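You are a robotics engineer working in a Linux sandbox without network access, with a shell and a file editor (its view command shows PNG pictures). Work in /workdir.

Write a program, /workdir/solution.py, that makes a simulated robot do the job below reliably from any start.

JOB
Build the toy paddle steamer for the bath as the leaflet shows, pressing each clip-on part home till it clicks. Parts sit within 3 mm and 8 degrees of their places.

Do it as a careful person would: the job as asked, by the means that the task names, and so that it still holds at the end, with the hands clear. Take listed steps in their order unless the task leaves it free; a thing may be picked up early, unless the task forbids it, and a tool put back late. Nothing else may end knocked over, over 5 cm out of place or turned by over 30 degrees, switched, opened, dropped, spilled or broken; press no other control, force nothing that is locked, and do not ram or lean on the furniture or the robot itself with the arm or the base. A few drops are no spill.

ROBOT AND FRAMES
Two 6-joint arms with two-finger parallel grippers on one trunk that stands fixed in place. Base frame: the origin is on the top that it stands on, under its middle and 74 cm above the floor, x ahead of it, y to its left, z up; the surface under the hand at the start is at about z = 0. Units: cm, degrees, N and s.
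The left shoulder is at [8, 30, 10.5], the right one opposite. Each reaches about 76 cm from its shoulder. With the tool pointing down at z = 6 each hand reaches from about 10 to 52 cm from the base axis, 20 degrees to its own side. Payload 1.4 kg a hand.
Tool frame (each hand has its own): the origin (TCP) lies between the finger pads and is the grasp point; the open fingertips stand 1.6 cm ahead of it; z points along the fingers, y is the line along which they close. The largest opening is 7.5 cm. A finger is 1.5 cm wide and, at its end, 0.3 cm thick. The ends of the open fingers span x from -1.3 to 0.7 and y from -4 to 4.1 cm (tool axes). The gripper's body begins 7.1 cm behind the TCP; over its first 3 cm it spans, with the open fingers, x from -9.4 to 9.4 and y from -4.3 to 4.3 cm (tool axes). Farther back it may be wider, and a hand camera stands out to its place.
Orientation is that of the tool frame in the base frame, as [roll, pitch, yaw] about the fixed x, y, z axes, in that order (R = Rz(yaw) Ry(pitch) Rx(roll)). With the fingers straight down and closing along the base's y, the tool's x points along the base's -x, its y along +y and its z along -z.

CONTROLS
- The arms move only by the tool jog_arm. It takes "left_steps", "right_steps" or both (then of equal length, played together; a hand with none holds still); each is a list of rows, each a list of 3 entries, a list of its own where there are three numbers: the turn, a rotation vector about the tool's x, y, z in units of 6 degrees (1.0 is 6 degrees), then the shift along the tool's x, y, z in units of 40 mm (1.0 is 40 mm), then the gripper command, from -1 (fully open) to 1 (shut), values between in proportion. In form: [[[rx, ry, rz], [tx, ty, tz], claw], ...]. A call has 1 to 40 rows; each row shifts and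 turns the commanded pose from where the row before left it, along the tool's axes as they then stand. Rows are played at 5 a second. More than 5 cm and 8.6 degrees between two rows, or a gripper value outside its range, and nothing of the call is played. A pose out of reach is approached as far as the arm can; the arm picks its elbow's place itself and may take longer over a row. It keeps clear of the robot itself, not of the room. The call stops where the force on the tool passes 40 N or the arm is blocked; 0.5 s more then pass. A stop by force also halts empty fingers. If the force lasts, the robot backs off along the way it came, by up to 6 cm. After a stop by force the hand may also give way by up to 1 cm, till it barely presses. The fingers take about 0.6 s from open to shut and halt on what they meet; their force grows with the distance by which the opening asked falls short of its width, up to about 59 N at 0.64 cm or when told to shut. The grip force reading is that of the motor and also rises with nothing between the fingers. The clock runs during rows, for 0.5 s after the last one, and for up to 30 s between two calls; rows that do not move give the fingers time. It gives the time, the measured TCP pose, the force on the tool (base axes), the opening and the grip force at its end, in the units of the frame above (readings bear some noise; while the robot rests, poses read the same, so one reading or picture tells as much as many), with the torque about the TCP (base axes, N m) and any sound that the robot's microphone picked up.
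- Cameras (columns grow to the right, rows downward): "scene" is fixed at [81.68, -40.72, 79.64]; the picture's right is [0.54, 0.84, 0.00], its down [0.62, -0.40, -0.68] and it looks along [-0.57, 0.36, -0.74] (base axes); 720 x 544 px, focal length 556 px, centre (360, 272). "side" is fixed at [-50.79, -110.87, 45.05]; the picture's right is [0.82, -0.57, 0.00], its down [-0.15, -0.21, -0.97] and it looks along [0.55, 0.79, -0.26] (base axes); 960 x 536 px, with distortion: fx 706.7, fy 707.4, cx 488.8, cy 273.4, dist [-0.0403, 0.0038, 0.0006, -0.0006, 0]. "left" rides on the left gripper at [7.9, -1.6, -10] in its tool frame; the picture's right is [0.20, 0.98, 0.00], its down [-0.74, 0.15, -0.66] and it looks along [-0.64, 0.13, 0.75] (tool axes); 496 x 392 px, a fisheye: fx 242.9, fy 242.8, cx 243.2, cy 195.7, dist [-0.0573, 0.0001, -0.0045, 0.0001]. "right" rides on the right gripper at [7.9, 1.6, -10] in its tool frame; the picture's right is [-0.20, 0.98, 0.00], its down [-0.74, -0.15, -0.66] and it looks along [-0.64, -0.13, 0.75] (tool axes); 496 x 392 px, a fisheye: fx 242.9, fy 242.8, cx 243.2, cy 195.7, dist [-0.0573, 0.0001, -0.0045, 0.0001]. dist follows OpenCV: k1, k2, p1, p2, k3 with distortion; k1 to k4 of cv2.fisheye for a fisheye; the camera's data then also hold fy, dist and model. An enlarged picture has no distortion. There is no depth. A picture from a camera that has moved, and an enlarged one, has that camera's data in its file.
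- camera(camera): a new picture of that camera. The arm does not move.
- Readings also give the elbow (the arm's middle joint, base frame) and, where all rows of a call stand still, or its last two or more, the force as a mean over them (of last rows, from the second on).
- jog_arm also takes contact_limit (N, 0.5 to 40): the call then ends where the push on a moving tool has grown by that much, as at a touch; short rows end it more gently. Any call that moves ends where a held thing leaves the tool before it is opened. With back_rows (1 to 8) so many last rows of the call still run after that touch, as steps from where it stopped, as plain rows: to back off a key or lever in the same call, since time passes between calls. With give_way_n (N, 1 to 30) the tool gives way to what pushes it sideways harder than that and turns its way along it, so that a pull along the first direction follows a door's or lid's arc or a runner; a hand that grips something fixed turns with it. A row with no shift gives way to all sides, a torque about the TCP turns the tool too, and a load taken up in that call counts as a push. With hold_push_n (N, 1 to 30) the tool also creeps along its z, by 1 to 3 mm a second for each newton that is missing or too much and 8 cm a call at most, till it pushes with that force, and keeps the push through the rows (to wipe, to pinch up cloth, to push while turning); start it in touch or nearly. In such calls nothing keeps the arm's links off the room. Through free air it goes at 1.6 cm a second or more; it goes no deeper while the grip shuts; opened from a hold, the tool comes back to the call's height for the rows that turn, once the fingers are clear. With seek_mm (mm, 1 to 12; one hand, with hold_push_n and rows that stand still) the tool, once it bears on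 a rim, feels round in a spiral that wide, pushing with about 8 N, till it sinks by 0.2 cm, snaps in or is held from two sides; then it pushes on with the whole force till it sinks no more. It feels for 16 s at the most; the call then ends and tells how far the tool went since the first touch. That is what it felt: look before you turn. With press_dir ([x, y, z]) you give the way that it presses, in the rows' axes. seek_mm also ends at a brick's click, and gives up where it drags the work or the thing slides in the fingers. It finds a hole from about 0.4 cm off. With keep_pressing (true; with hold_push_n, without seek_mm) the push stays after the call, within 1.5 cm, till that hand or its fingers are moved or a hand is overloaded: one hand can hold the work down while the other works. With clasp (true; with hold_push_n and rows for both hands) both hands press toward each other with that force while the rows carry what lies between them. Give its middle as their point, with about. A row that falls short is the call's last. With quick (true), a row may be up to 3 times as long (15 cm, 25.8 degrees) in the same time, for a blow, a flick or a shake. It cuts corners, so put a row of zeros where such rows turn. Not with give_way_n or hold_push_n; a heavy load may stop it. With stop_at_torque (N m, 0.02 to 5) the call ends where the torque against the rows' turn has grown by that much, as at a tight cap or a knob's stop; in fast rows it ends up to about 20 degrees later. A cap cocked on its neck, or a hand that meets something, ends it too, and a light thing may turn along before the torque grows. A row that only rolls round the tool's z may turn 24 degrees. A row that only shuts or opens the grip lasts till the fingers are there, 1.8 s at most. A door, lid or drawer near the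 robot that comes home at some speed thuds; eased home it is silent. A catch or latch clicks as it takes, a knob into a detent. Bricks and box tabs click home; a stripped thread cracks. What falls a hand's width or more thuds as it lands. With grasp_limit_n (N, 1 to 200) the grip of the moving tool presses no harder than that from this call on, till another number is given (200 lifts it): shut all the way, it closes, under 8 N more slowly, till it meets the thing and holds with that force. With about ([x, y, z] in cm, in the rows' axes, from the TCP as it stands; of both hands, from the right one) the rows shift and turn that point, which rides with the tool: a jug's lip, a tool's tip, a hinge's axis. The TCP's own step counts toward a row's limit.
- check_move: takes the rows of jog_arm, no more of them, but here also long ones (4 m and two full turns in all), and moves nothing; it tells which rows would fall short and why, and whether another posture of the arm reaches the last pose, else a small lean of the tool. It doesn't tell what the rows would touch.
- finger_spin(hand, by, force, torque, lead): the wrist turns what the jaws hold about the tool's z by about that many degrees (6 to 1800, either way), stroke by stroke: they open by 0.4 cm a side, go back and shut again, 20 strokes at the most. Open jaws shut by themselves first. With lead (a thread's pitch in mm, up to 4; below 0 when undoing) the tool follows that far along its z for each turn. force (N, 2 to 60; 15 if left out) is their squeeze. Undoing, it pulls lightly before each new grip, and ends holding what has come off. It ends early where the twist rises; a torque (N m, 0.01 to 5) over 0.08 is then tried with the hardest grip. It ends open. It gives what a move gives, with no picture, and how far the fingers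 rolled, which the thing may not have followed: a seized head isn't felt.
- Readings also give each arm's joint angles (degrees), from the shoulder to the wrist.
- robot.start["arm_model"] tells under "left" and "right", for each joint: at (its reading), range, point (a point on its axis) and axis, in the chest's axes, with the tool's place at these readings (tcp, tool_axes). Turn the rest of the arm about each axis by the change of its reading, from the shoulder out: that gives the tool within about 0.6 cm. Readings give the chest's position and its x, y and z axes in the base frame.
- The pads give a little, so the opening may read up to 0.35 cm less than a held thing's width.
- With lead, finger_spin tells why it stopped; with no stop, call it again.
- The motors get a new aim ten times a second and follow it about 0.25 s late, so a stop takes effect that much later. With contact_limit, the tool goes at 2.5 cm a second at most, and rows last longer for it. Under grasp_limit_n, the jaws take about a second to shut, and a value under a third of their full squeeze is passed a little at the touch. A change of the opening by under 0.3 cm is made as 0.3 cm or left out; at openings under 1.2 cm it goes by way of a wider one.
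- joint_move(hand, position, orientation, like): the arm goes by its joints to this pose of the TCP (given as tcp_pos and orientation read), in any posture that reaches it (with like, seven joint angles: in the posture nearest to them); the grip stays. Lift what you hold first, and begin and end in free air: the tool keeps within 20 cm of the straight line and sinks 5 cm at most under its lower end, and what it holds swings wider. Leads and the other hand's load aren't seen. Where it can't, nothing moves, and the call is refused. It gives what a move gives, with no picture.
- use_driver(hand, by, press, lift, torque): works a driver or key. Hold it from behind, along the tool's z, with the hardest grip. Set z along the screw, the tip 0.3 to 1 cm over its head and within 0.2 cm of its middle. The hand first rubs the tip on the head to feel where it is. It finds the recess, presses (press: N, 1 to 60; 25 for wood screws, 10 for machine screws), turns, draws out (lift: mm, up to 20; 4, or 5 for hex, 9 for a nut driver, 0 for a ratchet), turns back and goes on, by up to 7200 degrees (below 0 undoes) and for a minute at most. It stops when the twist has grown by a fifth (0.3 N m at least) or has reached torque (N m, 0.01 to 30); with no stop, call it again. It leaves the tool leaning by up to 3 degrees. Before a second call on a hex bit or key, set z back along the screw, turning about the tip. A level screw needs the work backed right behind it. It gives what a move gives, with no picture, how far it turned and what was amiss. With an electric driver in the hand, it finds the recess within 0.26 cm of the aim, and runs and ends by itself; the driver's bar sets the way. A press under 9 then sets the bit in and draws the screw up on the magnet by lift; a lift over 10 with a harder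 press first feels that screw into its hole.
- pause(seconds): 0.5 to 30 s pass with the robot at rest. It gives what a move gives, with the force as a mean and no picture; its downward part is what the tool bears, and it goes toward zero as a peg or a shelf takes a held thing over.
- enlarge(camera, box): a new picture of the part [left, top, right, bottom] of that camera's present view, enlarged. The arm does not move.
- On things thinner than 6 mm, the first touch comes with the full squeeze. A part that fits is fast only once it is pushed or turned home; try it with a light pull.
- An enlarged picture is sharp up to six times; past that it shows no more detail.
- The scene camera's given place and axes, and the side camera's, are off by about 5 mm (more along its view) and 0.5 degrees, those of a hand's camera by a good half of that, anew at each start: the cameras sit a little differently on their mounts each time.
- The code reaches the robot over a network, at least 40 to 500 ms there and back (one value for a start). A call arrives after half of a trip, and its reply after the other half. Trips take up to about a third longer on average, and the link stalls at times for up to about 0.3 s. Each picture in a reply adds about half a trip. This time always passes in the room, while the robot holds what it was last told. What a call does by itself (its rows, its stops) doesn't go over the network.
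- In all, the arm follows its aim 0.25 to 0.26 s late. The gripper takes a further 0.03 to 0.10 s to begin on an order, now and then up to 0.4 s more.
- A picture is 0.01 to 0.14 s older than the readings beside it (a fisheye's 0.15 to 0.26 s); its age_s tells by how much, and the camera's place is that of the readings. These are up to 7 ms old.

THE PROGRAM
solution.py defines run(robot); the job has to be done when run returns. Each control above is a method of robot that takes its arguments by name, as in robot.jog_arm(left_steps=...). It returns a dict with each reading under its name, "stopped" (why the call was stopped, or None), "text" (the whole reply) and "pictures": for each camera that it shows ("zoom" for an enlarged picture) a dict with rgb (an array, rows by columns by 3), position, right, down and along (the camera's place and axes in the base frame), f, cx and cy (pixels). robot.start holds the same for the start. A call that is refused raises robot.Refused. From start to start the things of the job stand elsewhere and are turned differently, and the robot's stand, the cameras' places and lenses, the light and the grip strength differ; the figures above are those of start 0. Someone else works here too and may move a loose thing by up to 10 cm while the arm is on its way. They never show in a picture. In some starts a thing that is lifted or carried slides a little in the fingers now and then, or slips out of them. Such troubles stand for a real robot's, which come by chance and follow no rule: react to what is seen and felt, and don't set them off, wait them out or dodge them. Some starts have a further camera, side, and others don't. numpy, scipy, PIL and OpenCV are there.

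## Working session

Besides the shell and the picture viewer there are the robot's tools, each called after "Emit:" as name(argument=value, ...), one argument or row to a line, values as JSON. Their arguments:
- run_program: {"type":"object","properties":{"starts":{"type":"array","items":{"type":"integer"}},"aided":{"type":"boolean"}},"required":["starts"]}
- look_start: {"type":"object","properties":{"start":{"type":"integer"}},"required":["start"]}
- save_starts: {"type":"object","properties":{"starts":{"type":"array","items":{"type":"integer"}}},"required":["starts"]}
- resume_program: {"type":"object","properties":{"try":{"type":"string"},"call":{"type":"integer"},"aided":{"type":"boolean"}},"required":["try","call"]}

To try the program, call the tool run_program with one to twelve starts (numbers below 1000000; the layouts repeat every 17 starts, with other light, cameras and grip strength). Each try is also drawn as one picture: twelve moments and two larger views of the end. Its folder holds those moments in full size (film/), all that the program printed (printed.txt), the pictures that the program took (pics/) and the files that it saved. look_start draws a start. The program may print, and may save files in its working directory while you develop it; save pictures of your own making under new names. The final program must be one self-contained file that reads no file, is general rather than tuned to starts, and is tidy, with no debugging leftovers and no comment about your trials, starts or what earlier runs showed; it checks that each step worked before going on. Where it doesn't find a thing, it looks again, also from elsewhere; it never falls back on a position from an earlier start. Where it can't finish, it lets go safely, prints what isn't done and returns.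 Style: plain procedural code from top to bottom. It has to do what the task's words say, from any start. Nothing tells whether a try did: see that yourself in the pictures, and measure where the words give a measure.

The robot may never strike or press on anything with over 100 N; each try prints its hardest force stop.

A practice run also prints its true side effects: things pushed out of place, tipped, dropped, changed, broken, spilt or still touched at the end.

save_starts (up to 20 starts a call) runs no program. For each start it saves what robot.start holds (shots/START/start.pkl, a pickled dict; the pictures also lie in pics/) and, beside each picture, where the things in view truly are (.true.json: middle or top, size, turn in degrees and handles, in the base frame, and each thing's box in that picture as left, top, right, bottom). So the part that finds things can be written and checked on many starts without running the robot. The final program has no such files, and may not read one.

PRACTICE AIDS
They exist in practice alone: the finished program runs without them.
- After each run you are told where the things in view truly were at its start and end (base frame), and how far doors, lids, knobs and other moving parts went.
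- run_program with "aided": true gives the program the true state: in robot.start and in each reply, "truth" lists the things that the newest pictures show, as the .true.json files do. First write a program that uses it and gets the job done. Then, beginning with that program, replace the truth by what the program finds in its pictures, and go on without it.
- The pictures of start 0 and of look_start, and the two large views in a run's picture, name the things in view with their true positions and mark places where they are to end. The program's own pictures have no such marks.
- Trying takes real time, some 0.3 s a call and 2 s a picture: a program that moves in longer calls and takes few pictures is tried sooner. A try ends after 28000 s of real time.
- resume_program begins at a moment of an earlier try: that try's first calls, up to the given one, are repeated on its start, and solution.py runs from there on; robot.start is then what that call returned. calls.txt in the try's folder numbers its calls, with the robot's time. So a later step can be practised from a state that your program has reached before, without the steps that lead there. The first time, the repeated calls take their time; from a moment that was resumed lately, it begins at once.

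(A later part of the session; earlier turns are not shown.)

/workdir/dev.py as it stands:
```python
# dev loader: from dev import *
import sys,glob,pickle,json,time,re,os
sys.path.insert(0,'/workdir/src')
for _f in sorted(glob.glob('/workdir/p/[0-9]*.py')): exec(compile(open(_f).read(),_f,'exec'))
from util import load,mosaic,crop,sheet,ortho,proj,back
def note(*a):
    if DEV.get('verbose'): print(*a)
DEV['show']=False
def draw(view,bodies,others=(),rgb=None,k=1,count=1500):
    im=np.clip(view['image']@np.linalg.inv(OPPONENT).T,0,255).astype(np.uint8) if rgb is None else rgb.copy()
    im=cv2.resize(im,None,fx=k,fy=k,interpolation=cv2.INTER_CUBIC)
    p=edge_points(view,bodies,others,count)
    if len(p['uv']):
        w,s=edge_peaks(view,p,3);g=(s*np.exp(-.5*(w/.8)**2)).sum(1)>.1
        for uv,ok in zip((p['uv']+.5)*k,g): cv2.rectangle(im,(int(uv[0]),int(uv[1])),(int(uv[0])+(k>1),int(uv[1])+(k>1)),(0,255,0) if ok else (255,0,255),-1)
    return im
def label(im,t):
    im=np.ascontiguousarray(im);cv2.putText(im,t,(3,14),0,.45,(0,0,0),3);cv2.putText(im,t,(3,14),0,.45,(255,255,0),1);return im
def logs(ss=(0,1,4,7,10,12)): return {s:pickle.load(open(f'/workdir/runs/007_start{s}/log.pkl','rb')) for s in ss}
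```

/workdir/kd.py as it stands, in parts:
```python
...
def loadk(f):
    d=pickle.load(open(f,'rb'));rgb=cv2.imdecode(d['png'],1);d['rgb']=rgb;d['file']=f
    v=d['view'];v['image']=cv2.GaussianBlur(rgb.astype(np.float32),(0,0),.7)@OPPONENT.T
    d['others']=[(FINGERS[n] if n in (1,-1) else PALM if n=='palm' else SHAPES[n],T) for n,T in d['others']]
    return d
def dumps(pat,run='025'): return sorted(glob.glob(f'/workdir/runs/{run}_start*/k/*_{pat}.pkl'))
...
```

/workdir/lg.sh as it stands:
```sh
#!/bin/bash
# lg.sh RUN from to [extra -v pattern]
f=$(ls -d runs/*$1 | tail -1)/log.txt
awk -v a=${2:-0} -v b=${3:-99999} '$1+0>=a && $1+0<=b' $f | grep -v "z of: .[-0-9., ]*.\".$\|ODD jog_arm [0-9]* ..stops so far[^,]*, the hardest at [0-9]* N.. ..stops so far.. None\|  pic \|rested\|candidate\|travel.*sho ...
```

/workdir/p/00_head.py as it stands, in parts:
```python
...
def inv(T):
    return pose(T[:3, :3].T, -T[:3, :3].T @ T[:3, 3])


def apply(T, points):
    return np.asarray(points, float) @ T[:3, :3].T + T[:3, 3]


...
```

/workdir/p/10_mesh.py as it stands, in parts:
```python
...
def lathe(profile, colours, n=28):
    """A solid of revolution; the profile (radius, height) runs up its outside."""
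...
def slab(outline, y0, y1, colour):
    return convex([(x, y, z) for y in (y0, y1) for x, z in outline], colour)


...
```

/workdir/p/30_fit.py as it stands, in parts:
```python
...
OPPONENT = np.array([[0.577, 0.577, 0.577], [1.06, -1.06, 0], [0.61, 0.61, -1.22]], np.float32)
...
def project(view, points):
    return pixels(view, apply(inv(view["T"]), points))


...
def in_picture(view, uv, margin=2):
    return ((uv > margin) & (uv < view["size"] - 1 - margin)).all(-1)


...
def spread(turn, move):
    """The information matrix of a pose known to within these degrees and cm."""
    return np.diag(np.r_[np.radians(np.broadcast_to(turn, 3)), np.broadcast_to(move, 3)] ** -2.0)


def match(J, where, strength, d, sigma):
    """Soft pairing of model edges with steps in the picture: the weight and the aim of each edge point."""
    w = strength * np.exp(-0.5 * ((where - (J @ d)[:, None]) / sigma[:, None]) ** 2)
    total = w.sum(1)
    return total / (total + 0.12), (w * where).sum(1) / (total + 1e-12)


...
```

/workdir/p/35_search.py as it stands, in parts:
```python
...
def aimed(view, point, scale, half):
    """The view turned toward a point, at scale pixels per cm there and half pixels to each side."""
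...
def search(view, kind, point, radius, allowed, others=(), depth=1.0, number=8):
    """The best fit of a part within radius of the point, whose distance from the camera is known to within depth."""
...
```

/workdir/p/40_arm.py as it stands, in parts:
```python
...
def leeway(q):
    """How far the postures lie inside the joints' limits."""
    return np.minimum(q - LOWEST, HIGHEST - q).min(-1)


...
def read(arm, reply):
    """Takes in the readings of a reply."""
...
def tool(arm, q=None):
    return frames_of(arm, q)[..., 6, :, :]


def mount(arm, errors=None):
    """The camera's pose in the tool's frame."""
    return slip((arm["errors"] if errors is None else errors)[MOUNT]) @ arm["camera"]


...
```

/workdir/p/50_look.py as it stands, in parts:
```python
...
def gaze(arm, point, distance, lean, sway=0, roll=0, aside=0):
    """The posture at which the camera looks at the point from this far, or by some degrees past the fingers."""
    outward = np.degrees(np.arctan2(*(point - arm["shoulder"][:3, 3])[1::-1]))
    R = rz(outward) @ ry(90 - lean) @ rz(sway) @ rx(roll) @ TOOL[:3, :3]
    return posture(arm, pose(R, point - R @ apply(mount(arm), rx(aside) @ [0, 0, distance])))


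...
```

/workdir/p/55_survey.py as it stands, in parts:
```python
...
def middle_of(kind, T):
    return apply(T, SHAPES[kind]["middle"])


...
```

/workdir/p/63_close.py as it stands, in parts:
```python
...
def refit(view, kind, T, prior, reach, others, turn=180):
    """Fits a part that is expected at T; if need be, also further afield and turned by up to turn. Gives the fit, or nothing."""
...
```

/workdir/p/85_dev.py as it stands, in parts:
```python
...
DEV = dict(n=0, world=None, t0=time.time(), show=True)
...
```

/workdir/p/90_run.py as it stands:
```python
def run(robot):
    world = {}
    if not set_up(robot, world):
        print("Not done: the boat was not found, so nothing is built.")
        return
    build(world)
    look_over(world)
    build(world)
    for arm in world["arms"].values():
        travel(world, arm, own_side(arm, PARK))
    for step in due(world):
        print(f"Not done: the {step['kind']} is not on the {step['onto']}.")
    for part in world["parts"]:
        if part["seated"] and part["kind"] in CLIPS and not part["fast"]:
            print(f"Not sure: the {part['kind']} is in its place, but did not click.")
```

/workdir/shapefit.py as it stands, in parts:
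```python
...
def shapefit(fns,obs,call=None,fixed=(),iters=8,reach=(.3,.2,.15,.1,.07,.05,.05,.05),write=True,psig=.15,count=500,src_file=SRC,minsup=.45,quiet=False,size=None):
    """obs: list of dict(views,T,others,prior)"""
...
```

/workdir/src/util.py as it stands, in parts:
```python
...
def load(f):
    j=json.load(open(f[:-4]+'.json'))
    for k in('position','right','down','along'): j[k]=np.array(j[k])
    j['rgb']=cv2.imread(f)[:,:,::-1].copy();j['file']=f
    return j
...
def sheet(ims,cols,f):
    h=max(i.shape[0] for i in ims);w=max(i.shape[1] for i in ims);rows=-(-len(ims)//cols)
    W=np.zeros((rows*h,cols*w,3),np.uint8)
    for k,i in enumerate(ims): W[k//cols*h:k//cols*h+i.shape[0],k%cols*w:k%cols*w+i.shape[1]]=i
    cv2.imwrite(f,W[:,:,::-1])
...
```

```bash
cd /workdir && cat p/35_search.py && cat kd.py shapefit.py && cat rep.py
```

```text
# ---------------------------------------------------------------- finding parts in pictures

# hue, its tolerance and the least saturation of each coloured material
HUES = dict(blue=(218, 16, 0.35), green=(132, 24, 0.25), red=(359, 11, 0.4), tan=(39, 11, 0.27), cream=(50, 14, 0.22),
            brown=(20, 10, 0.33), yellow=(48, 9, 0.5), teal=(180, 17, 0.35), orange=(25, 9, 0.55),
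            purple=(275, 24, 0.2), wood=(30, 10, 0.27))


def rise(x, middle, width):
    return 0.5 + 0.5 * np.tanh((x - middle) / width)


def likeness(image, colour):
    """How much each pixel looks like the material, 0 to 1."""
    rgb = np.clip(image @ np.linalg.inv(OPPONENT).T, 0, 255).reshape(-1, image.shape[-2], 3)
    hue, saturation, value = np.moveaxis(cv2.cvtColor(rgb, cv2.COLOR_RGB2HSV).reshape(image.shape), -1, 0)
    saturation = saturation * value / (value + 8)
    if colour in HUES:
        middle, width, least = HUES[colour]
        return rise(-np.abs((hue - middle + 180) % 360 - 180), -width, 0.4 * width) * rise(saturation, least, 0.07)
    if colour in ("black", "glass", "none", "hand"):
        return rise(-value, -75, 25) * rise(-saturation * value, -30, 12)
    return rise(-saturation, -0.3, 0.07) * rise(value, 110 if colour == "white" else 35, 40 if colour == "white" else 15)


def looking(direction):
    """Camera axes with z along the direction."""
    return turn_between([0, 0, 1], unit(direction))


def aimed(view, point, scale, half):
    """The view turned toward a point, at scale pixels per cm there and half pixels to each side."""
    to = point - view["T"][:3, 3]
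    T = pose(view["T"][:3, :3] @ looking(to @ view["T"][:3, :3]), view["T"][:3, 3])
    new = dict(T=T, f=scale * norm(to), c=np.array([half, half], float), size=np.array([2 * half + 1] * 2))
    over = int(np.clip(np.ceil(view["f"] / new["f"]), 1, 4))
    fine = (np.arange((2 * half + 1) * over) + 0.5) / over - 0.5
    uv = pixels(view, rays(new, np.stack(np.meshgrid(fine, fine), -1)) @ (view["T"][:3, :3].T @ T[:3, :3]).T)
    new["image"] = cv2.resize(sample(view["image"], uv), tuple(new["size"]), interpolation=cv2.INTER_AREA)
    return new


def body_points(view, bodies, others, count):
    """A grid of pixels on the bodies, with the colour that each should show."""
    corners = np.vstack([project(view, apply(T, shape["V"])) for shape, T in bodies])
    low, high = np.maximum(corners.min(0), 0), np.minimum(corners.max(0), view["size"] - 1)
    if (high <= low).any():
        return np.zeros((0, 2)), np.zeros(0, int)
    step = np.sqrt(np.prod(high - low) / count)
    uv = np.stack(np.meshgrid(*[np.arange(a + 0.43 * step, b, step) for a, b in zip(low, high)]), -1).reshape(-1, 2)
    depth, colour, _ = cast(view, bodies, uv)
    keep = (colour >= 0) & (depth <= cast(view, others, uv)[0])
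    return uv[keep], colour[keep]


def beyond(points, distance):
    """Pixels just outside the outline, with the colour just inside it."""
    outline = points["behind"].any(1) & points["border"]
    side = points["behind"][outline, 1].astype(int)
    uv = points["uv"][outline] + distance * (2 * side[:, None] - 1) * points["across"][outline]
    return uv, points["colour"][outline][np.arange(len(side)), 1 - side]


TEMPLATE_RADIUS = 18
TEMPLATES = {}


def templates(kind):
    """The part's edges and colours as seen from all round: (axes, pixels, edge angles, colours, weights) each."""
    if kind not in TEMPLATES:
        shape, TEMPLATES[kind] = SHAPES[kind], []
        k = np.arange(160) + 0.5
        z, a = 1 - k / 80, k * 2.39996
        directions = np.c_[np.sqrt(1 - z * z) * np.cos(a), np.sqrt(1 - z * z) * np.sin(a), z]
        if kind in ROUND:
            directions = np.array([ry(a)[:, 2] for a in range(5, 180, 10)])
        elif kind == "shaft":
            directions = np.array([rx(a)[:, 2] for a in range(-85, 5, 10)])
        for direction in directions:
            axes, far = looking(direction), 40.0
            view = dict(T=pose(axes, shape["middle"] - far * direction), f=4 * TEMPLATE_RADIUS * far / shape["radius"],
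                        c=np.array([200.0, 200.0]), size=np.array([401, 401]))
            edges = edge_points(view, [(shape, HERE)], (), 120)
            groups = [(edges["uv"], np.angle(edges["across"] @ [1, 1j]), np.where(edges["border"], 1, 0.4), 48, 0.6)]
            for (uv, colour), count, weight in ((body_points(view, [(shape, HERE)], (), 120), 24, 0.3),
                                                (beyond(edges, 10), 16, -0.15)):
                groups.append((uv, colour, np.ones(len(uv)), count, weight))
            chosen = []
            for uv, what, worth, count, weight in groups:
                pick = np.linspace(0, len(uv) - 1, count).astype(int)
                chosen.append(((uv[pick] - 200) / 4 @ [1, 1j], what[pick], weight * worth[pick] / worth[pick].sum()))
            at, what, weight = zip(*chosen)
            TEMPLATES[kind].append((axes, np.concatenate(at), what[0], np.concatenate(what[1:]), np.concatenate(weight)))
    return TEMPLATES[kind]


def guesses(view, kind, point, radius, allowed, number):
    """The poses within radius of the point that match the picture best, coarsely."""
    shape = SHAPES[kind]
    scale = TEMPLATE_RADIUS / shape["radius"]
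    reach = int(np.ceil(radius * scale / 2)) * 2
    half = reach + TEMPLATE_RADIUS + 6
    small = aimed(view, point, scale, half)
    gx, gy = edge_field(small["image"])
    maps = [cv2.GaussianBlur(cv2.dilate(np.maximum(gx * np.cos(a) + gy * np.sin(a), 0), np.ones((2, 2))), (0, 0), 0.8)
            for a in np.arange(12) * np.pi / 6]
    colours = np.unique(shape["C"])
    maps = np.array(maps + [likeness(small["image"], COLOURS[c]) for c in colours], np.float32)
    side = 2 * half + 1
    grid = np.stack(np.meshgrid(*[np.arange(-reach, reach + 1, 2)] * 2), -1).reshape(-1, 2)
    grid = grid[norm(grid) <= reach + 1]
    offsets, found = (grid[:, 1] + half) * side + grid[:, 0] + half, []
    spins = np.arange(0, 360, 12)
    turns = np.array([small["T"][:3, :3] @ rz(a) for a in spins])
    for axes, at, angles, colour, weight in templates(kind):
        R = turns @ axes.T
        use = np.flatnonzero(allowed(R))
        if len(use):
            a = np.radians(spins[use])[:, None]
            xy = at * np.exp(1j * a)
            channel = np.c_[np.round((angles + a) * 12 / np.pi).astype(int) % 12,
                            np.tile(12 + np.searchsorted(colours, colour), (len(use), 1))]
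            index = (channel * side + np.round(xy.imag).astype(int)) * side + np.round(xy.real).astype(int)
            score = weight.astype(np.float32) @ maps.ravel()[index[:, :, None] + offsets]
            found += zip(score.max(1), R[use], grid[score.argmax(1)])
    chosen = []
    for score, R, uv in sorted(found, key=lambda f: -f[0])[:40 * number]:
        middle = apply(small["T"], rays(small, uv + half) * norm(point - small["T"][:3, 3]))
        T = pose(R, middle - R @ shape["middle"])
        if len(chosen) < number and not any(alike(kind, T, other, 0.3 * shape["radius"], 22) for other in chosen):
            chosen.append(T)
    return chosen


def symmetries(kind):
    """The turns about a part's middle that leave its look as it is; round parts may also spin freely."""
    half_turns = [rz(0), rz(180)]
    if kind == "ballast":
        return [rz(a) @ rx(b) for a in range(0, 360, 90) for b in (0, 180)]
    if kind == "shaft":
        return [R @ ry(a) for R in half_turns for a in range(0, 360, 30)]
    if kind in ("ring", "barrel"):
        return [rx(0), rx(180)]
    return half_turns if kind in ("motor", "knob", "guard", "wheelhouse") else half_turns[:1]


SYMMETRIES = {kind: np.array(symmetries(kind), float) for kind in SHAPES}


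def nearest_twin(kind, T, other):
    """Of the poses that look like T, the one that is turned most like the other."""
    options = T[:3, :3] @ SYMMETRIES[kind]
    if kind in ROUND:
        R = options[np.argmax(options[:, :, 2] @ other[:3, 2])]
        R = turn_between(other[:3, 2], R[:, 2]) @ other[:3, :3]
    else:
        R = options[np.argmax((options * other[:3, :3]).sum((1, 2)))]
    return pose(R, apply(T, SHAPES[kind]["middle"]) - R @ SHAPES[kind]["middle"])


def alike(kind, A, B, move, turn):
    middle = SHAPES[kind]["middle"]
    return (norm(apply(A, middle) - apply(B, middle)) < move
            and angle(nearest_twin(kind, A, B)[:3, :3] @ B[:3, :3].T) < turn)


def colour_match(view, shape, T, others):
    """The share of the part's pixels that have its colour, less a little for that colour just outside it."""
    def share(uv, colour):
        inside = in_picture(view, uv, 0)
        if inside.sum() < 4:
            return 0.0
        seen, colour = sample(view["image"], uv[inside][None]), colour[inside]
        return sum(likeness(seen[:, colour == c], COLOURS[c]).sum() for c in np.unique(colour)) / len(colour)

    distance = 0.2 * view["f"] / norm(apply(T, shape["middle"]) - view["T"][:3, 3])
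    outside = beyond(edge_points(view, [(shape, T)], others, 60), distance)
    return share(*body_points(view, [(shape, T)], others, 150)), share(*outside)


def search(view, kind, point, radius, allowed, others=(), depth=1.0, number=8):
    """The best fit of a part within radius of the point, whose distance from the camera is known to within depth."""
    shape, found = SHAPES[kind], []
    sight = looking(point - view["T"][:3, 3])
    prior = spread(25, 1)
    prior[3:, 3:] = sight @ np.diag(np.array([1.0, 1.0, depth]) ** -2.0) @ sight.T
    for T in guesses(view, kind, point, radius, allowed, number):
        result = fit([view], [(shape, HERE)], T, prior, 0.25 * shape["radius"], others, count=100, rounds=2)
        found.append((result["support"], result["T"], T))
    best = []
    for _, T, mean in sorted(found, key=lambda f: -f[0])[:(number + 1) // 2]:
        result = fit([view], [(shape, HERE)], T, prior, 0.12 * shape["radius"], others, mean=mean, count=200)
        inside, outside = colour_match(view, shape, result["T"], others)
        plain = kind in ("ballast", "cabin", "mast")
        result["colour"] = inside
        result["score"] = result["support"] * (0.4 + 0.6 * inside) * (1 if plain else 1 - 0.4 * outside)
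        best.append(result)
    return max(best, key=lambda r: r["score"], default=dict(score=0.0, support=0.0, points=0, T=None))


from dev import *
def loadk(f):
    d=pickle.load(open(f,'rb'));rgb=cv2.imdecode(d['png'],1);d['rgb']=rgb;d['file']=f
    v=d['view'];v['image']=cv2.GaussianBlur(rgb.astype(np.float32),(0,0),.7)@OPPONENT.T
    d['others']=[(FINGERS[n] if n in (1,-1) else PALM if n=='palm' else SHAPES[n],T) for n,T in d['others']]
    return d
def dumps(pat,run='025'): return sorted(glob.glob(f'/workdir/runs/{run}_start*/k/*_{pat}.pkl'))
def first_after_pick(f):
    n=int(os.path.basename(f)[:3]);p=glob.glob(os.path.dirname(f)+'/%03d_*'%(n-1));return bool(p) and '_at_' in p[0] and p[0].split('_')[-1]==f.split('_')[-1]
from dev import *
import dev
SRC='/workdir/p/20_shapes.py';I=np.eye(4)
PAT=r'P\((-?[\d.]+)\)'
def span(src,fn):
    a=src.index('def '+fn+'(');b=src.index('\n\n\n',a);return a,b
def shapefit(fns,obs,call=None,fixed=(),iters=8,reach=(.3,.2,.15,.1,.07,.05,.05,.05),write=True,psig=.15,count=500,src_file=SRC,minsup=.45,quiet=False,size=None):
    """obs: list of dict(views,T,others,prior)"""
    src=open(src_file).read();texts=[src[slice(*span(src,f))] for f in fns];vals=[];ctx=[]
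    def sub(m): vals.append(float(m.group(1)));return f'PV[{len(vals)-1}]'
    code=re.sub(PAT,sub,'\n\n'.join(texts));p0=np.array(vals);p=p0.copy();ns=dict(vars(dev));exec(code,ns)
    def solids(p,arg=None): ns['PV']=[float(x) for x in p];ns['arg']=arg;return eval(call or fns[-1]+'()',ns)
    Wp=np.full(len(p),psig**-2.)
    for i in fixed: Wp[i]=1e10
    for it in range(iters):
        MS={}
        for arg in {o.get('arg') for o in obs}:
            m=mesh(solids(p,arg));MS[arg]=m,np.stack([(np.vstack([s[0] for s in solids(p+1e-4*e,arg)])-m['V'])/1e-4 for e in np.eye(len(p))],-1)
        data=[]
        for o in obs:
            m,dV=MS[o.get('arg')]
            r=fit(o['views'],[(m,I)],o['T'],o.get('prior',spread(10,2)),reach[min(it,len(reach)-1)],o.get('others',()),pivot=o.get('pivot'),mean=o.get('mean'),rounds=2,count=count);o['T']=r['T'];o['sup']=r['support']
            if r['support']<minsup: continue
            rows=[];c=apply(o['T'],o.get('pivot',m['middle']))
            for v in o['views']:
                pt=edge_points(v,[(m,o['T'])],o.get('others',()),count)
                if len(pt['uv'])<8: continue
                px=int(np.clip(reach[min(it,len(reach)-1)]*v['f']/norm(c-v['T'][:3,3]),3,30));J=sensitivity(v,pt,c);e=m['E'][pt['name'][:,1]];t=pt['t'][:,None,None]
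                Jp=np.einsum('nc,nck->nk',J[:,3:]@o['T'][:3,:3],dV[e[:,0]]*(1-t)+dV[e[:,1]]*t)
                rows.append((np.c_[J,Jp],*edge_peaks(v,pt,px),np.full(len(J),px)))
            if rows: data.append([np.concatenate(x) for x in zip(*rows)]+[np.zeros(6),o.get('prior',spread(10,2)),difference(o['T'],o.get('mean',o['T']),o.get('pivot',m['middle']))])
        dp=np.zeros(len(p))
        for share in(.6,.45,.33,.25,.2):
            H=np.diag(Wp);g=-Wp*(p-p0);keep=[]
            if size is not None:
                for ax in range(3):
                    if size[ax]:
                        hi,lo=m['V'][:,ax].argmax(),m['V'][:,ax].argmin();j=dV[hi,ax]-dV[lo,ax];H=H+np.outer(j,j)/.02**2;g=g+j*(size[ax]-np.ptp(m['V'][:,ax]))/.02**2
            for J,wh,st,px,d,pr,off in data:
                sg=np.maximum(share*px,.7);w,aim=match(J,wh,st,np.r_[d,dp],sg);JW=J.T*(w/sg**2);A=JW@J;b=JW@aim;Ai=np.linalg.inv(A[:6,:6]+pr);b[:6]-=pr@off
                H=H+A[6:,6:]-A[6:,:6]@Ai@A[:6,6:];g=g+b[6:]-A[6:,:6]@Ai@b[:6];keep.append((Ai,b[:6],A[:6,6:]))
            dp=np.linalg.solve(H,g)
            for dd,(Ai,b,B) in zip(data,keep): dd[4]=Ai@(b-B@dp)
        p=p+dp
    sd=np.sqrt(np.diag(np.linalg.inv(H)))
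    print(fns[-1],'n',len(data),'/',len(obs),'support',np.percentile([o['sup'] for o in obs],[10,50,90]))
    if not quiet: print('  '+' '.join(f'[{i}]{a:g}>{b:.3f}'+('?' if s>.02 else '') for i,(a,b,s) in enumerate(zip(p0,p,sd))))
    if write:
        it=iter(p)
        for f in fns:
            a,b=span(src,f);src=src[:a]+re.sub(PAT,lambda m:f'P({round(next(it),3):g})',src[a:b])+src[b:]
        open(src_file,'w').write(src)
    return mesh(solids(p,obs[0].get('arg')))
HY={0:-7.5,1:-7.5,2:-17.5,3:-2.5,4:-7.5,5:2.5,7:-2.5,10:-17.5,12:2.5}
def boat(s): return pose(rz(-90),(42.4,HY[s],.9))
def robust(v,m,T0,far=2.5,others=(),prior=spread(4,1.5)):
    best=None
    for rs in(1.0,.5,1.6):
        T=T0.copy();T[:3,3]+=slide(v,[(m,T)],others,far);r=fit([v],[(m,I)],T,prior,rs,others,rounds=3);r=fit([v],[(m,I)],r['T'],prior,rs*.7,others,rounds=3)
        if best is None or r['support']>best['support']: best=r
    return best
def scene_view(s,X,size,out=700):
    return make_view(dict((c:=crop(mosaic(f'/workdir/runs/005_start{s}'),X,size,out)),cx=c['cx'],cy=c['cy']))

SIZE=dict(ballast=(2.6,2.6,2.4),motor=(3.2,2.8,5.4),shaft=(5.2,12.4,5.2),deck=(25.4,13.2,1.6),ring=(2.6,2.6,.8),barrel=(1.7,1.7,2.6),basket=(2.3,2.3,1.5),knob=(2.8,1.2,2.8),cabin=(9.3,4.9,4.),guard=(9.3,2.3,3.),funnel=(2.1,2.1,4.6),wheelhouse=(2.6,3.4,3.),roof=(3.6,3.6,1.5),mast=(1.5,1.5,9.2))
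def handobs(k,minscore=.4):
    o=[x for x in pickle.load(open('/workdir/v/handobs.pkl','rb'))[k] if x['score']>minscore]
    for x in o: x['views'][0]['image']=x['views'][0]['image'].astype(np.float32)
    return o
def gallery(k,m,obs,n=4,half=235,raw=True):
    ims=[]
    for x in sorted(obs,key=lambda x:-x.get('sup',x['score']))[:: max(1,len(obs)//n)][:n]:
        a=aimed(x['views'][0],apply(x['T'],m['middle']),.95*half/m['radius'],half);ims.append(label(draw(a,[(m,x['T'])],count=int(half*2.5)),k+' %.2f'%x.get('sup',0)))
    return ims
import re
def setfn(text,file='/workdir/p/20_shapes.py'):
    s=open(file).read()
    for t in re.split(r'\n\n\n(?=def )',text.strip('\n')):
        fn=re.match(r'def (\w+)\(',t).group(1);m=re.search(r'^def '+fn+r'\(',s,re.M)
        if m is None: s=s.rstrip('\n')+'\n\n\n'+t+'\n\n\n';continue
        a=m.start();b=s.find('\n\n\n',a);b=len(s.rstrip('\n')) if b<0 else b
        s=s[:a]+t+s[b:]
    open(file,'w').write(s.rstrip('\n')+'\n\n\n')
def sub(file,a,b,n=1):
    file='/workdir/'+file;s=open(file).read();assert s.count(a)>=1,('missing',a);assert n==0 or s.count(a)==n,(s.count(a),a);open(file,'w').write(s.replace(a,b))
```

```bash
cd /workdir && cat > tst.py <<'E'
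import re,glob,sys,collections
D=collections.defaultdict(list)
for f in sorted(glob.glob('runs/02[789]_start*/log.txt')+glob.glob('runs/03*_start*/log.txt')) if len(sys.argv)<2 else sorted(glob.glob('runs/%s_start*/log.txt'%sys.argv[1])):
    kind=None;pend=None
    for l in open(f):
        m=re.search(r' plan (\w+) take',l)
        if m: kind=m.group(1)
        m=re.search(r'touch \[(.*?)\] \[(.*?)\] entry ([\d.]+)',l)
        if m:
            if pend is not None: D[pend[0]].append('%.2f?'%pend[1])
            pend=[kind,float(m.group(2).split()[2]),'']
        if pend and 'sought' in l: pend[2]='s'
        if pend and 'pressed' in l: D[pend[0]].append('%.2f%s%s'%(pend[1],pend[2],'+' if 'pressed True' in l else 'o' if 'False True' in l else 'x'));pend=None
        if pend and 'MISS' in l: D[pend[0]].append('%.2f%sM'%(pend[1],pend[2]));pend=None
for k,v in D.items(): print(k,' '.join(sorted(v,key=lambda s:float(re.match(r'-?[\d.]+',s).group()))))
E
python tst.py; grep -h "boat support" runs/030_start*/log.txt | awk '{print $6}' | sort -n | awk '{a[NR]=$1} END{print NR,a[1],a[2],a[3],a[5],a[10],a[20],a[int(NR/2)]}'; grep -h " locate " runs/030_start[038]/log.txt | grep reach | awk '{print $9}' | sort -n | awk '{a[NR]=$1} END{print NR,a[1],a[2],a[3],a[5],a[10],a[20],a[40],a[int(NR/2)]}'
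```

```text
motor -0.07o -0.06o -0.06o -0.04o -0.04o -0.01o -0.01o 0.02o 0.03o 0.53M
ballast -0.13o -0.12o -0.01o 0.00o 0.07o 0.15o 0.41M 0.43so 0.49M 0.52M 0.59M
shaft -0.12o 0.03o 0.03o 0.04o 0.04o 0.04o 0.05o 0.05o 0.05o 0.05o 0.05o 0.05o 0.05o 0.05o 0.06o 0.08o 0.08o
deck 0.11o 0.12o 0.14o 0.21o 1.19x 1.48sx 1.57M 1.64M 1.64so 1.65sx 1.65M 1.66so 1.67M 1.67so 1.69M 1.75M 1.77M 1.77so 1.83sx 1.85sx 1.90sx 1.90M
mast 0.18+ 0.19+ 0.19+ 0.20+ 0.23+ 0.23+ 0.24+ 0.30+
lantern 0.21+ 0.23+ 0.28+ 0.28+ 0.29+ 1.05s+ 1.12s+ 1.16M 1.20M
barrel -0.02o -0.01o -0.00o 0.02o 0.02o 0.02o 0.17o 0.17o
knob -0.01+ 0.21+ 0.23+ 0.26+ 0.26+ 0.27+ 0.47? 1.27sM 1.28s+ 1.30M 1.32M
cabin 0.07+ 0.08+ 0.09+ 0.10+ 0.12+ 0.13+ 0.14+ 1.42+
guard 0.12+ 0.12+ 0.12+ 0.13+ 0.15+ 0.15+ 0.17+ 0.18+ 0.22+ 0.22+ 0.25+ 0.25+ 0.25+ 0.26+ 0.36+
wheelhouse 0.12+ 0.13+ 0.13+ 0.14+ 0.15+ 0.17+ 0.18+
funnel 0.13+ 0.15+ 0.18+ 0.18+ 0.21+ 0.21+ 0.27+ 0.27+ 0.30+ 0.31+ 0.31+ 0.38+ 0.38+ 0.87M 0.92s+ 0.94M 0.95M 0.96M 0.99M 1.01M 1.05M
ring -0.03o -0.02o -0.00o 0.01o 0.01o 0.01o 0.02o 0.03o 0.03o 0.04o 0.04o 0.05o 0.06o 0.07o
roof -0.83o 0.15o 0.18+ 0.18+ 0.19+ 0.24+ 0.26+ 0.40M 0.43sM 0.60sM 0.61M 0.62sM 0.72M 0.73sM 0.75sM 0.86sM 1.13M
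basket -0.49o 0.02o 0.03o 0.04o 0.04o 0.04o 0.06o 0.07o 0.07o 0.08o
flag 0.26+ 0.27+ 0.29+ 0.31+ 0.34+ 0.41? 0.47? 0.54? 0.59? 0.71? 1.11M 1.18s+ 1.43M 1.45M
192 0.13 0.14 0.15 0.15 0.16 0.25 0.77
578 0.50 0.57 0.59 0.63 0.67 0.70 0.71 0.77
```

```bash
cd /workdir && W=170 ./lg.sh 030_start2 0 140 'pic\|identify\|candidate\|rested' | grep -v "left" | head -40; python - <<'E'
from dev import *
import pickle
w=pickle.load(open('runs/030_start0/w00.pkl','rb'))
for h,a in w['arms'].items():
    a['world']=w
    m=apply(w['boat'],[0,0,2])
    for t in ((29, 18, 0, 0), (28, 18, 20, 60), (28, 20, -20, -60), (26, 30, 0, 0),(26, 20, -20, 25), (26, 20, 20, -25)):
        q=gaze(a,m,*t);T=tool(a,q);print(h,t,q,T[:3,3],(T@mount(a))[:3,3],leeway(q))
E
```

```text
 10.4 #7 hull 0.68 0.74
 25.8 #15 errors [-0.18 0.46 0.09 -0.18 0.57 0.51 0.31 -0.62 0.01] [0.15 -0.66 -0.19] [0.11 -0.23 0. ] [0.47 -0.3 -0.51]
 79.0 #68 mount right 0.72 [-0.16 -0.06 0.19]
 81.2 #71 hull 0.54 0.64
 81.2 #71 locate right reach 1.20 support 0.33 n 800 [18.55 15.32 -164.06] [0.17 2.08 2.27] chi 3486.2
 83.9 #74 hull 0.75 0.83
 83.9 #74 locate right reach 1.20 support 0.65 n 668 [-1.11 -9.96 0.4 ] [1.64 -0.22 1.79] chi 53.0
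 87.5 #76 locate right reach 1.20 support 0.31 n 433 [-0.21 -0.29 0.32] [-0.85 -0.35 -0.09] chi 14.9
 91.0 #78 locate right reach 1.20 support 0.29 n 527 [0.54 -0.03 -0.12] [1.47 -0.66 -0.11] chi 20.7
 96.1 #80 locate right reach 1.20 support 0.32 n 395 [-0.78 -1.53 -0.08] [0.93 -0.22 0.28] chi 8.9
 100.3 #82 locate right reach 1.20 support 0.43 n 369 [1.16 -0.58 -0.02] [0.56 0.03 1.43] chi 48.4
 103.3 #84 locate right reach 1.20 support 0.33 n 379 [-0.06 -2.46 0.76] [0.14 0.33 0.62] chi 8.5
 107.3 #86 locate right reach 1.20 support 0.27 n 408 [2.53 -0.24 -0.71] [0.46 0.15 0.79] chi 12.3
 107.3 #86 errors [-0.33 1.6 -6.22 9.31 6.07 4.7 0.34 0.42 -0.02] [5.55 0.4 0.34] [-0.09 0.41 0.1 ] [0.15 0.06 -0.2 ]
left (29, 18, 0, 0) [-55.05  10.18   5.46  55.33   2.08  -4.21] [27.22  1.69 11.03] [19.09  8.46 17.93] 31.672198537515285
left (28, 18, 20, 60) [-60.35  17.44  -3.15  61.11  23.22  49.78] [33.77  2.61 13.51] [29.79 10.6  22.44] 25.8866059459842
left (28, 20, -20, -60) [-45.4   18.84  -7.15  58.27 -20.88 -54.85] [28.57 -5.05 14.87] [21.64 -2.81 25.18] 28.726752935822702
left (26, 30, 0, 0) [-54.89   4.14  24.44  30.44   3.32  -3.65] [28.44  0.87  6.93] [19.53  8.56 11.51] 56.56185917715506
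left (26, 20, -20, 25) [-36.65  17.32   5.19  51.   -23.39  39.25] [34.88  4.33  7.82] [31.95 15.35 13.26] 36.0009659009143
left (26, 20, 20, -25) [-69.12  26.05  -6.69  57.84  25.61 -44.47] [25.37 -5.84  7.34] [13.8  -4.54 12.24] 29.160271837657433
right (29, 18, 0, 0) [ 42.76 -16.01  30.79  52.21  -2.5    5.57] [ 25.44 -14.1   10.75] [ 15.68 -18.67  18.07] 34.79453601027373
right (28, 18, 20, 60) [29.32 -3.9  17.74 56.02 21.6  52.13] [28.66 -7.75 14.75] [21.6  -8.11 25.7 ] 30.98203663789407
right (28, 20, -20, -60) [ 51.04 -10.81  28.48  52.55 -24.86 -45.49] [ 31.21 -16.79  12.86] [ 24.85 -23.68  21.9 ] 34.454586407367444
right (26, 30, 0, 0) [ 42.34 -23.12  47.58  30.55  -3.45   4.75] [ 26.87 -13.58   6.7 ] [ 16.04 -18.88  11.65] 34.422076448792374
right (26, 20, -20, 25) [ 62.31   1.69  24.08  50.08 -27.1   51.88] [25.62 -6.53  7.11] [13.83 -4.76 12.39] 36.92193949730368
right (26, 20, 20, -25) [ 16.57  -5.52  30.37  48.15  24.97 -46.16] [ 32.07 -18.43   7.56] [ 26.34 -28.58  13.38] 38.8549145493603
```

```bash
cd /workdir && for d in runs/02[89]_start* runs/030_start*; do echo $d $(grep -h "boat support" $d/log.txt | awk '{print $6}' | sort -n | head -6 | tr '\n' ' '); done; cat build.py; cat t3.py | head -30; ls runs/0{28,29,30}_start*/k/*flag* | wc -l
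```

```text
runs/028_start0
runs/029_start1 0.39 0.45 0.73 0.73 0.73 0.74
runs/029_start3
runs/029_start6 0.69 0.70 0.71 0.71 0.71 0.72
runs/029_start8 0.72 0.73 0.73 0.77 0.77 0.78
runs/029_start9 0.68 0.73 0.73 0.74 0.75 0.75
runs/030_start0 0.46 0.67 0.69 0.72 0.72 0.73
runs/030_start12 0.13 0.14 0.15 0.15 0.15 0.15
runs/030_start2
runs/030_start3 0.69 0.70 0.71 0.72 0.73 0.73
runs/030_start5 0.76 0.76 0.79 0.79
runs/030_start8 0.72 0.73 0.75 0.75 0.76 0.76
import sys,glob,re
# build.py dev [main file] | final
dev=sys.argv[1]=='dev';out=''
files=[f for f in sorted(glob.glob('/workdir/p/[0-8]*.py')) if dev or 'dev' not in f]+[sys.argv[2] if len(sys.argv)>2 else '/workdir/x/dev_main.py' if dev else '/workdir/p/90_run.py']
for f in files:
    s=open(f).read().rstrip('\n')+'\n\n\n'
    if not dev: s=''.join(l for l in s.splitlines(True) if '#DEV' not in l)
    out+=s
import os
if dev: out+='RESUME = %r\n'%(eval(os.environ.get('RES','None')),)
if dev: out+='''_run = run


def run(robot):
    import traceback
    try:
        _run(Spy(robot))
    except Exception:
        note(traceback.format_exc());print("CRASH", traceback.format_exc().splitlines()[-1])
'''
out=out.rstrip('\n')+'\n';compile(out,'solution.py','exec');open('/workdir/solution.py','w').write(out);print(len(out.splitlines()),'lines')
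exec(open('/workdir/lint.py').read())
from shapefit import *
ims=[];SO=pickle.load(open('v/sceneobs.pkl','rb'))[0]
for k in sys.argv[1:]:
    o=handobs(k);so=SO.get(k,[]);m=shapefit([k+'_shape'],o+so,size=SIZE.get(k),minsup=.4,reach=(.15,.12,.1,.07,.05,.05,.05),iters=7,count=1000 if k in('deck','shaft') else 500)
    if k=='deck': ims+=gallery(k,m,o,2,470)+gallery(k,m,so,2,470)
    else: ims+=gallery(k,m,o,3,190)+gallery(k,m,so,2,190)
sheet(ims,2 if k=='deck' else 5,'v/a.jpg')
142ls: cannot access 'runs/028_start*/k/*flag*': No such file or directory
```

```bash
cd /workdir && cat > v/flagsrc.py <<'E'
def flag_shape():
    r, t = P(0.695), P(0.08)
    x, z0, z1, x2, z2, w2 = P(-0.6), P(0.5), P(1.9), P(-2.99), P(1.18), P(0.02)
    return [lathe([(0, 1.2), (P(0.4), 1.2), (P(0.4), 0), (r, 0), (r, P(2.0)), (0, P(2.0))], "purple"),
            slab([(x, z0), (x, z1), (x2, z2 - w2), (x2, z2 + w2)], -t, t, "purple")]


E
cat > t31.py <<'E'
from kd import *
from shapefit import *
import dev
dev.DEV['show']=False;dev.note=lambda *a:0
fs=[f for r in ('025','026','027','029','030') for p in ('at_flag','hand_flag','on_flag') for f in dumps(p,r)]
print(len(fs));obs=[]
for f in fs[::2]:
    d=loadk(f);v=d['view']
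    r=refit(v,'flag',d['expected'],spread(5,.5),.5,d['others'],30)
    if r and r['support']>.5 and r['points']>150:
        a=aimed(v,middle_of('flag',r['T']),70,170)
        obs.append(dict(views=[a],T=r['T'],others=d['others'],prior=spread(10,.3),score=r['support'],f=f))
print(len(obs));pickle.dump(obs,open('v/flagobs.pkl','wb'))
ims=[label(draw(o['views'][0],[]),'%.2f '%o['score']+o['f'].split('/')[3][4:]+o['f'].split('/')[-1][3:8]) for o in obs[::max(1,len(obs)//20)][:20]]
sheet(ims,5,'v/a.jpg')
E
time python t31.py
```

```text
234
93Traceback (most recent call last):
  File "/workdir/t31.py", line 14, in <module>
    ims=[label(draw(o['views'][0],[]),'%.2f '%o['score']+o['f'].split('/')[3][4:]+o['f'].split('/')[-1][3:8]) for o in obs[::max(1,len(obs)//20)][:20]]
               ~~~~^^^^^^^^^^^^^^^^^^
  File "/workdir/dev.py", line 12, in draw
    p=edge_points(view,bodies,others,count)
  File "/workdir/p/30_fit.py", line 79, in edge_points
    ends, names = np.vstack(ends), np.vstack(names)
                  ~~~~~~~~~^^^^^^
    return _nx.concatenate(arrs, 0, dtype=dtype, casting=casting)
           ~~~~~~~~~~~~~~~^^^^^^^^^^^^^^^^^^^^^^^^^^^^^^^^^^^^^^^
ValueError: need at least one array to concatenate

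real	0m11.703s
user	0m11.176s
sys	0m0.468s
```

```bash
cd /workdir && cat dev.py | sed -n 1,30p; cat > t32.py <<'E'
from shapefit import *
obs=pickle.load(open('v/flagobs.pkl','rb'))
def raw(v): return np.clip(v['image']@np.linalg.inv(OPPONENT).T*1.25,0,255).astype(np.uint8)
ims=[label(raw(o['views'][0]),'%.2f '%o['score']+o['f'].split('/')[3][4:]+o['f'].split('/')[-1][3:8]) for o in obs[::max(1,len(obs)//15)][:15]]
sheet(ims,5,'v/a.jpg')
E
python t32.py
```

```text
# dev loader: from dev import *
import sys,glob,pickle,json,time,re,os
sys.path.insert(0,'/workdir/src')
for _f in sorted(glob.glob('/workdir/p/[0-9]*.py')): exec(compile(open(_f).read(),_f,'exec'))
from util import load,mosaic,crop,sheet,ortho,proj,back
def note(*a):
    if DEV.get('verbose'): print(*a)
DEV['show']=False
def draw(view,bodies,others=(),rgb=None,k=1,count=1500):
    im=np.clip(view['image']@np.linalg.inv(OPPONENT).T,0,255).astype(np.uint8) if rgb is None else rgb.copy()
    im=cv2.resize(im,None,fx=k,fy=k,interpolation=cv2.INTER_CUBIC)
    p=edge_points(view,bodies,others,count)
    if len(p['uv']):
        w,s=edge_peaks(view,p,3);g=(s*np.exp(-.5*(w/.8)**2)).sum(1)>.1
        for uv,ok in zip((p['uv']+.5)*k,g): cv2.rectangle(im,(int(uv[0]),int(uv[1])),(int(uv[0])+(k>1),int(uv[1])+(k>1)),(0,255,0) if ok else (255,0,255),-1)
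    return im
def label(im,t):
    im=np.ascontiguousarray(im);cv2.putText(im,t,(3,14),0,.45,(0,0,0),3);cv2.putText(im,t,(3,14),0,.45,(255,255,0),1);return im
def logs(ss=(0,1,4,7,10,12)): return {s:pickle.load(open(f'/workdir/runs/007_start{s}/log.pkl','rb')) for s in ss}
```

View /workdir/v/a.jpg

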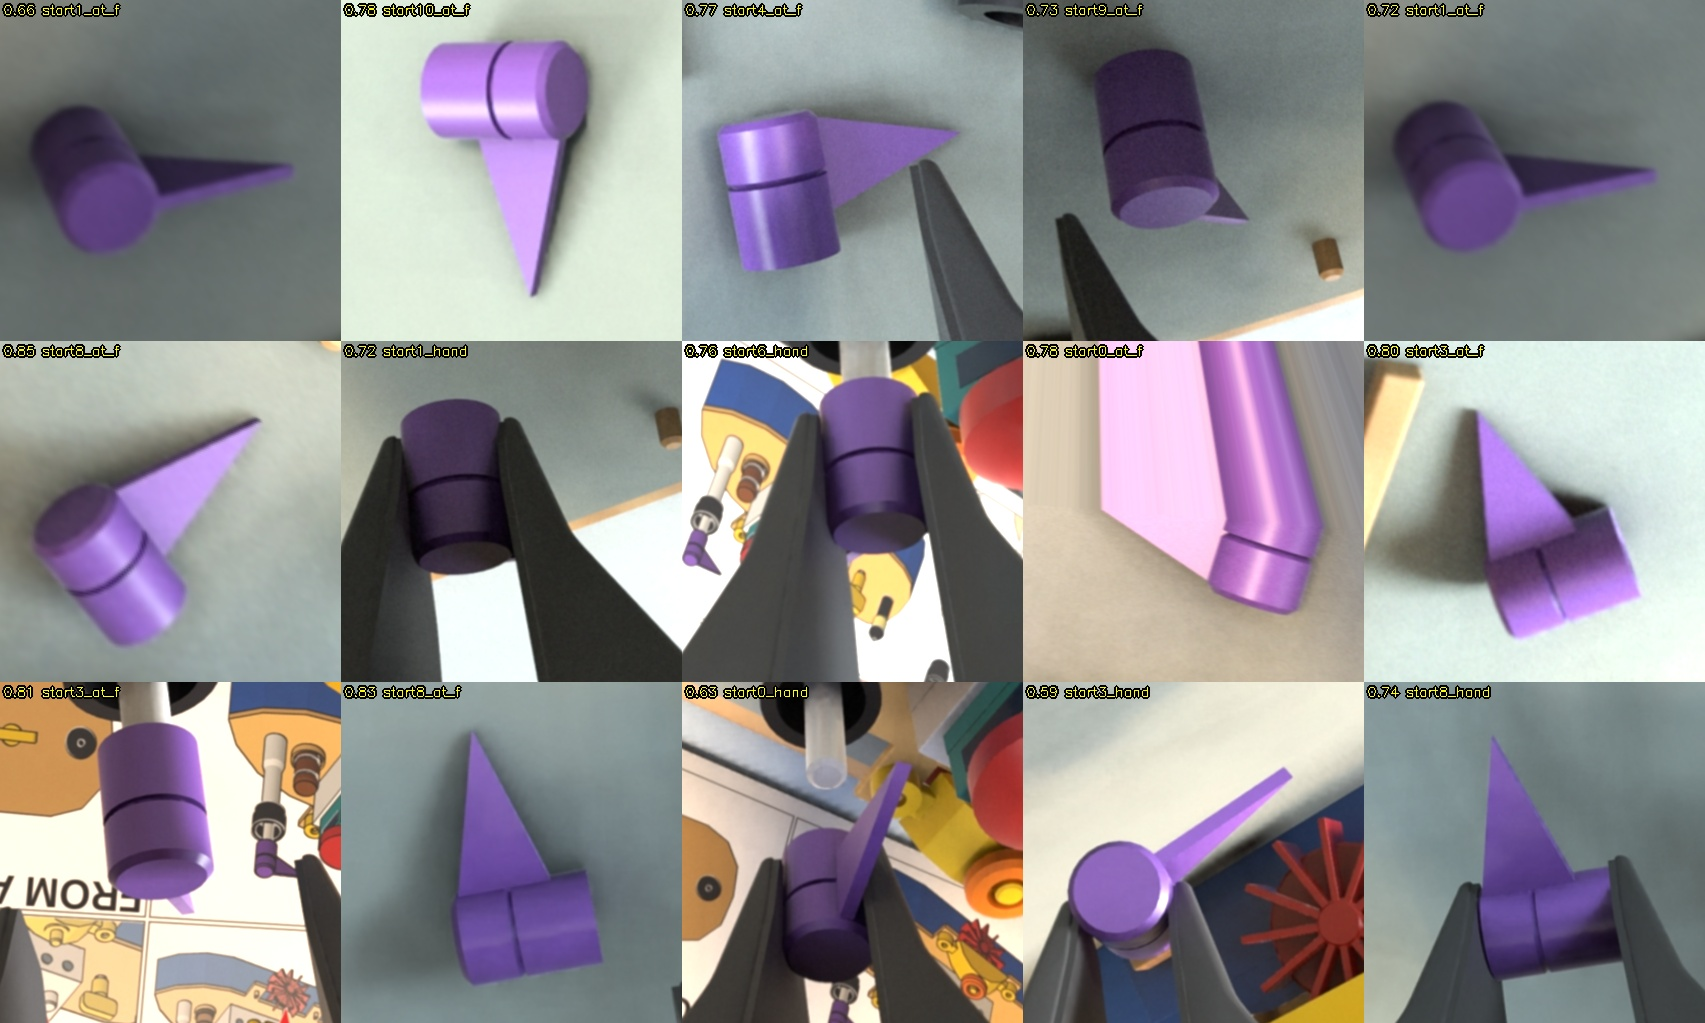

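```bash
cd /workdir && cat > v/flagsrc.py <<'E'
def flag_shape():
    r, t, top = P(0.695), P(0.08), P(2.0)
    return [lathe([(0, 1.2), (0.4, 1.2), (0.4, 0.08), (0.46, 0), (r, 0), (r, P(1.12)), (r, P(1.18)), (r, P(1.9)), (P(0.565), top),
                   (0, top)], ["purple"] * 5 + ["none"] + ["purple"] * 3),
            slab([(-0.6, P(0.5)), (-0.6, P(1.9)), (P(-2.99), P(1.18))], -t, t, "purple")]


E
cat > t33.py <<'E'
from shapefit import *
obs=pickle.load(open('v/flagobs.pkl','rb'))
obs=[o for o in obs if in_picture(o['views'][0],project(o['views'][0],middle_of('flag',o['T']))) and o['score']>.55]
m=shapefit(['flag_shape'],obs,src_file='/workdir/v/flagsrc.py',size=(0,0,2.0),minsup=.5,reach=(.1,.1,.07,.05,.05,.05),iters=6)
print(open('v/flagsrc.py').read())
E
python t33.py
```

```text
flag_shape n 91 / 93 support [0.68 0.8  0.84]
  [0]0.695>0.695 [1]0.08>0.103 [2]2>2.000 [3]1.12>1.101 [4]1.18>1.190 [5]1.9>1.898 [6]0.565>0.595 [7]0.5>0.498 [8]1.9>1.901 [9]-2.99>-2.987 [10]1.18>1.189
def flag_shape():
    r, t, top = P(0.695), P(0.103), P(2)
    return [lathe([(0, 1.2), (0.4, 1.2), (0.4, 0.08), (0.46, 0), (r, 0), (r, P(1.101)), (r, P(1.19)), (r, P(1.898)), (P(0.595), top),
                   (0, top)], ["purple"] * 5 + ["none"] + ["purple"] * 3),
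            slab([(-0.6, P(0.498)), (-0.6, P(1.901)), (P(-2.987), P(1.189))], -t, t, "purple")]
```

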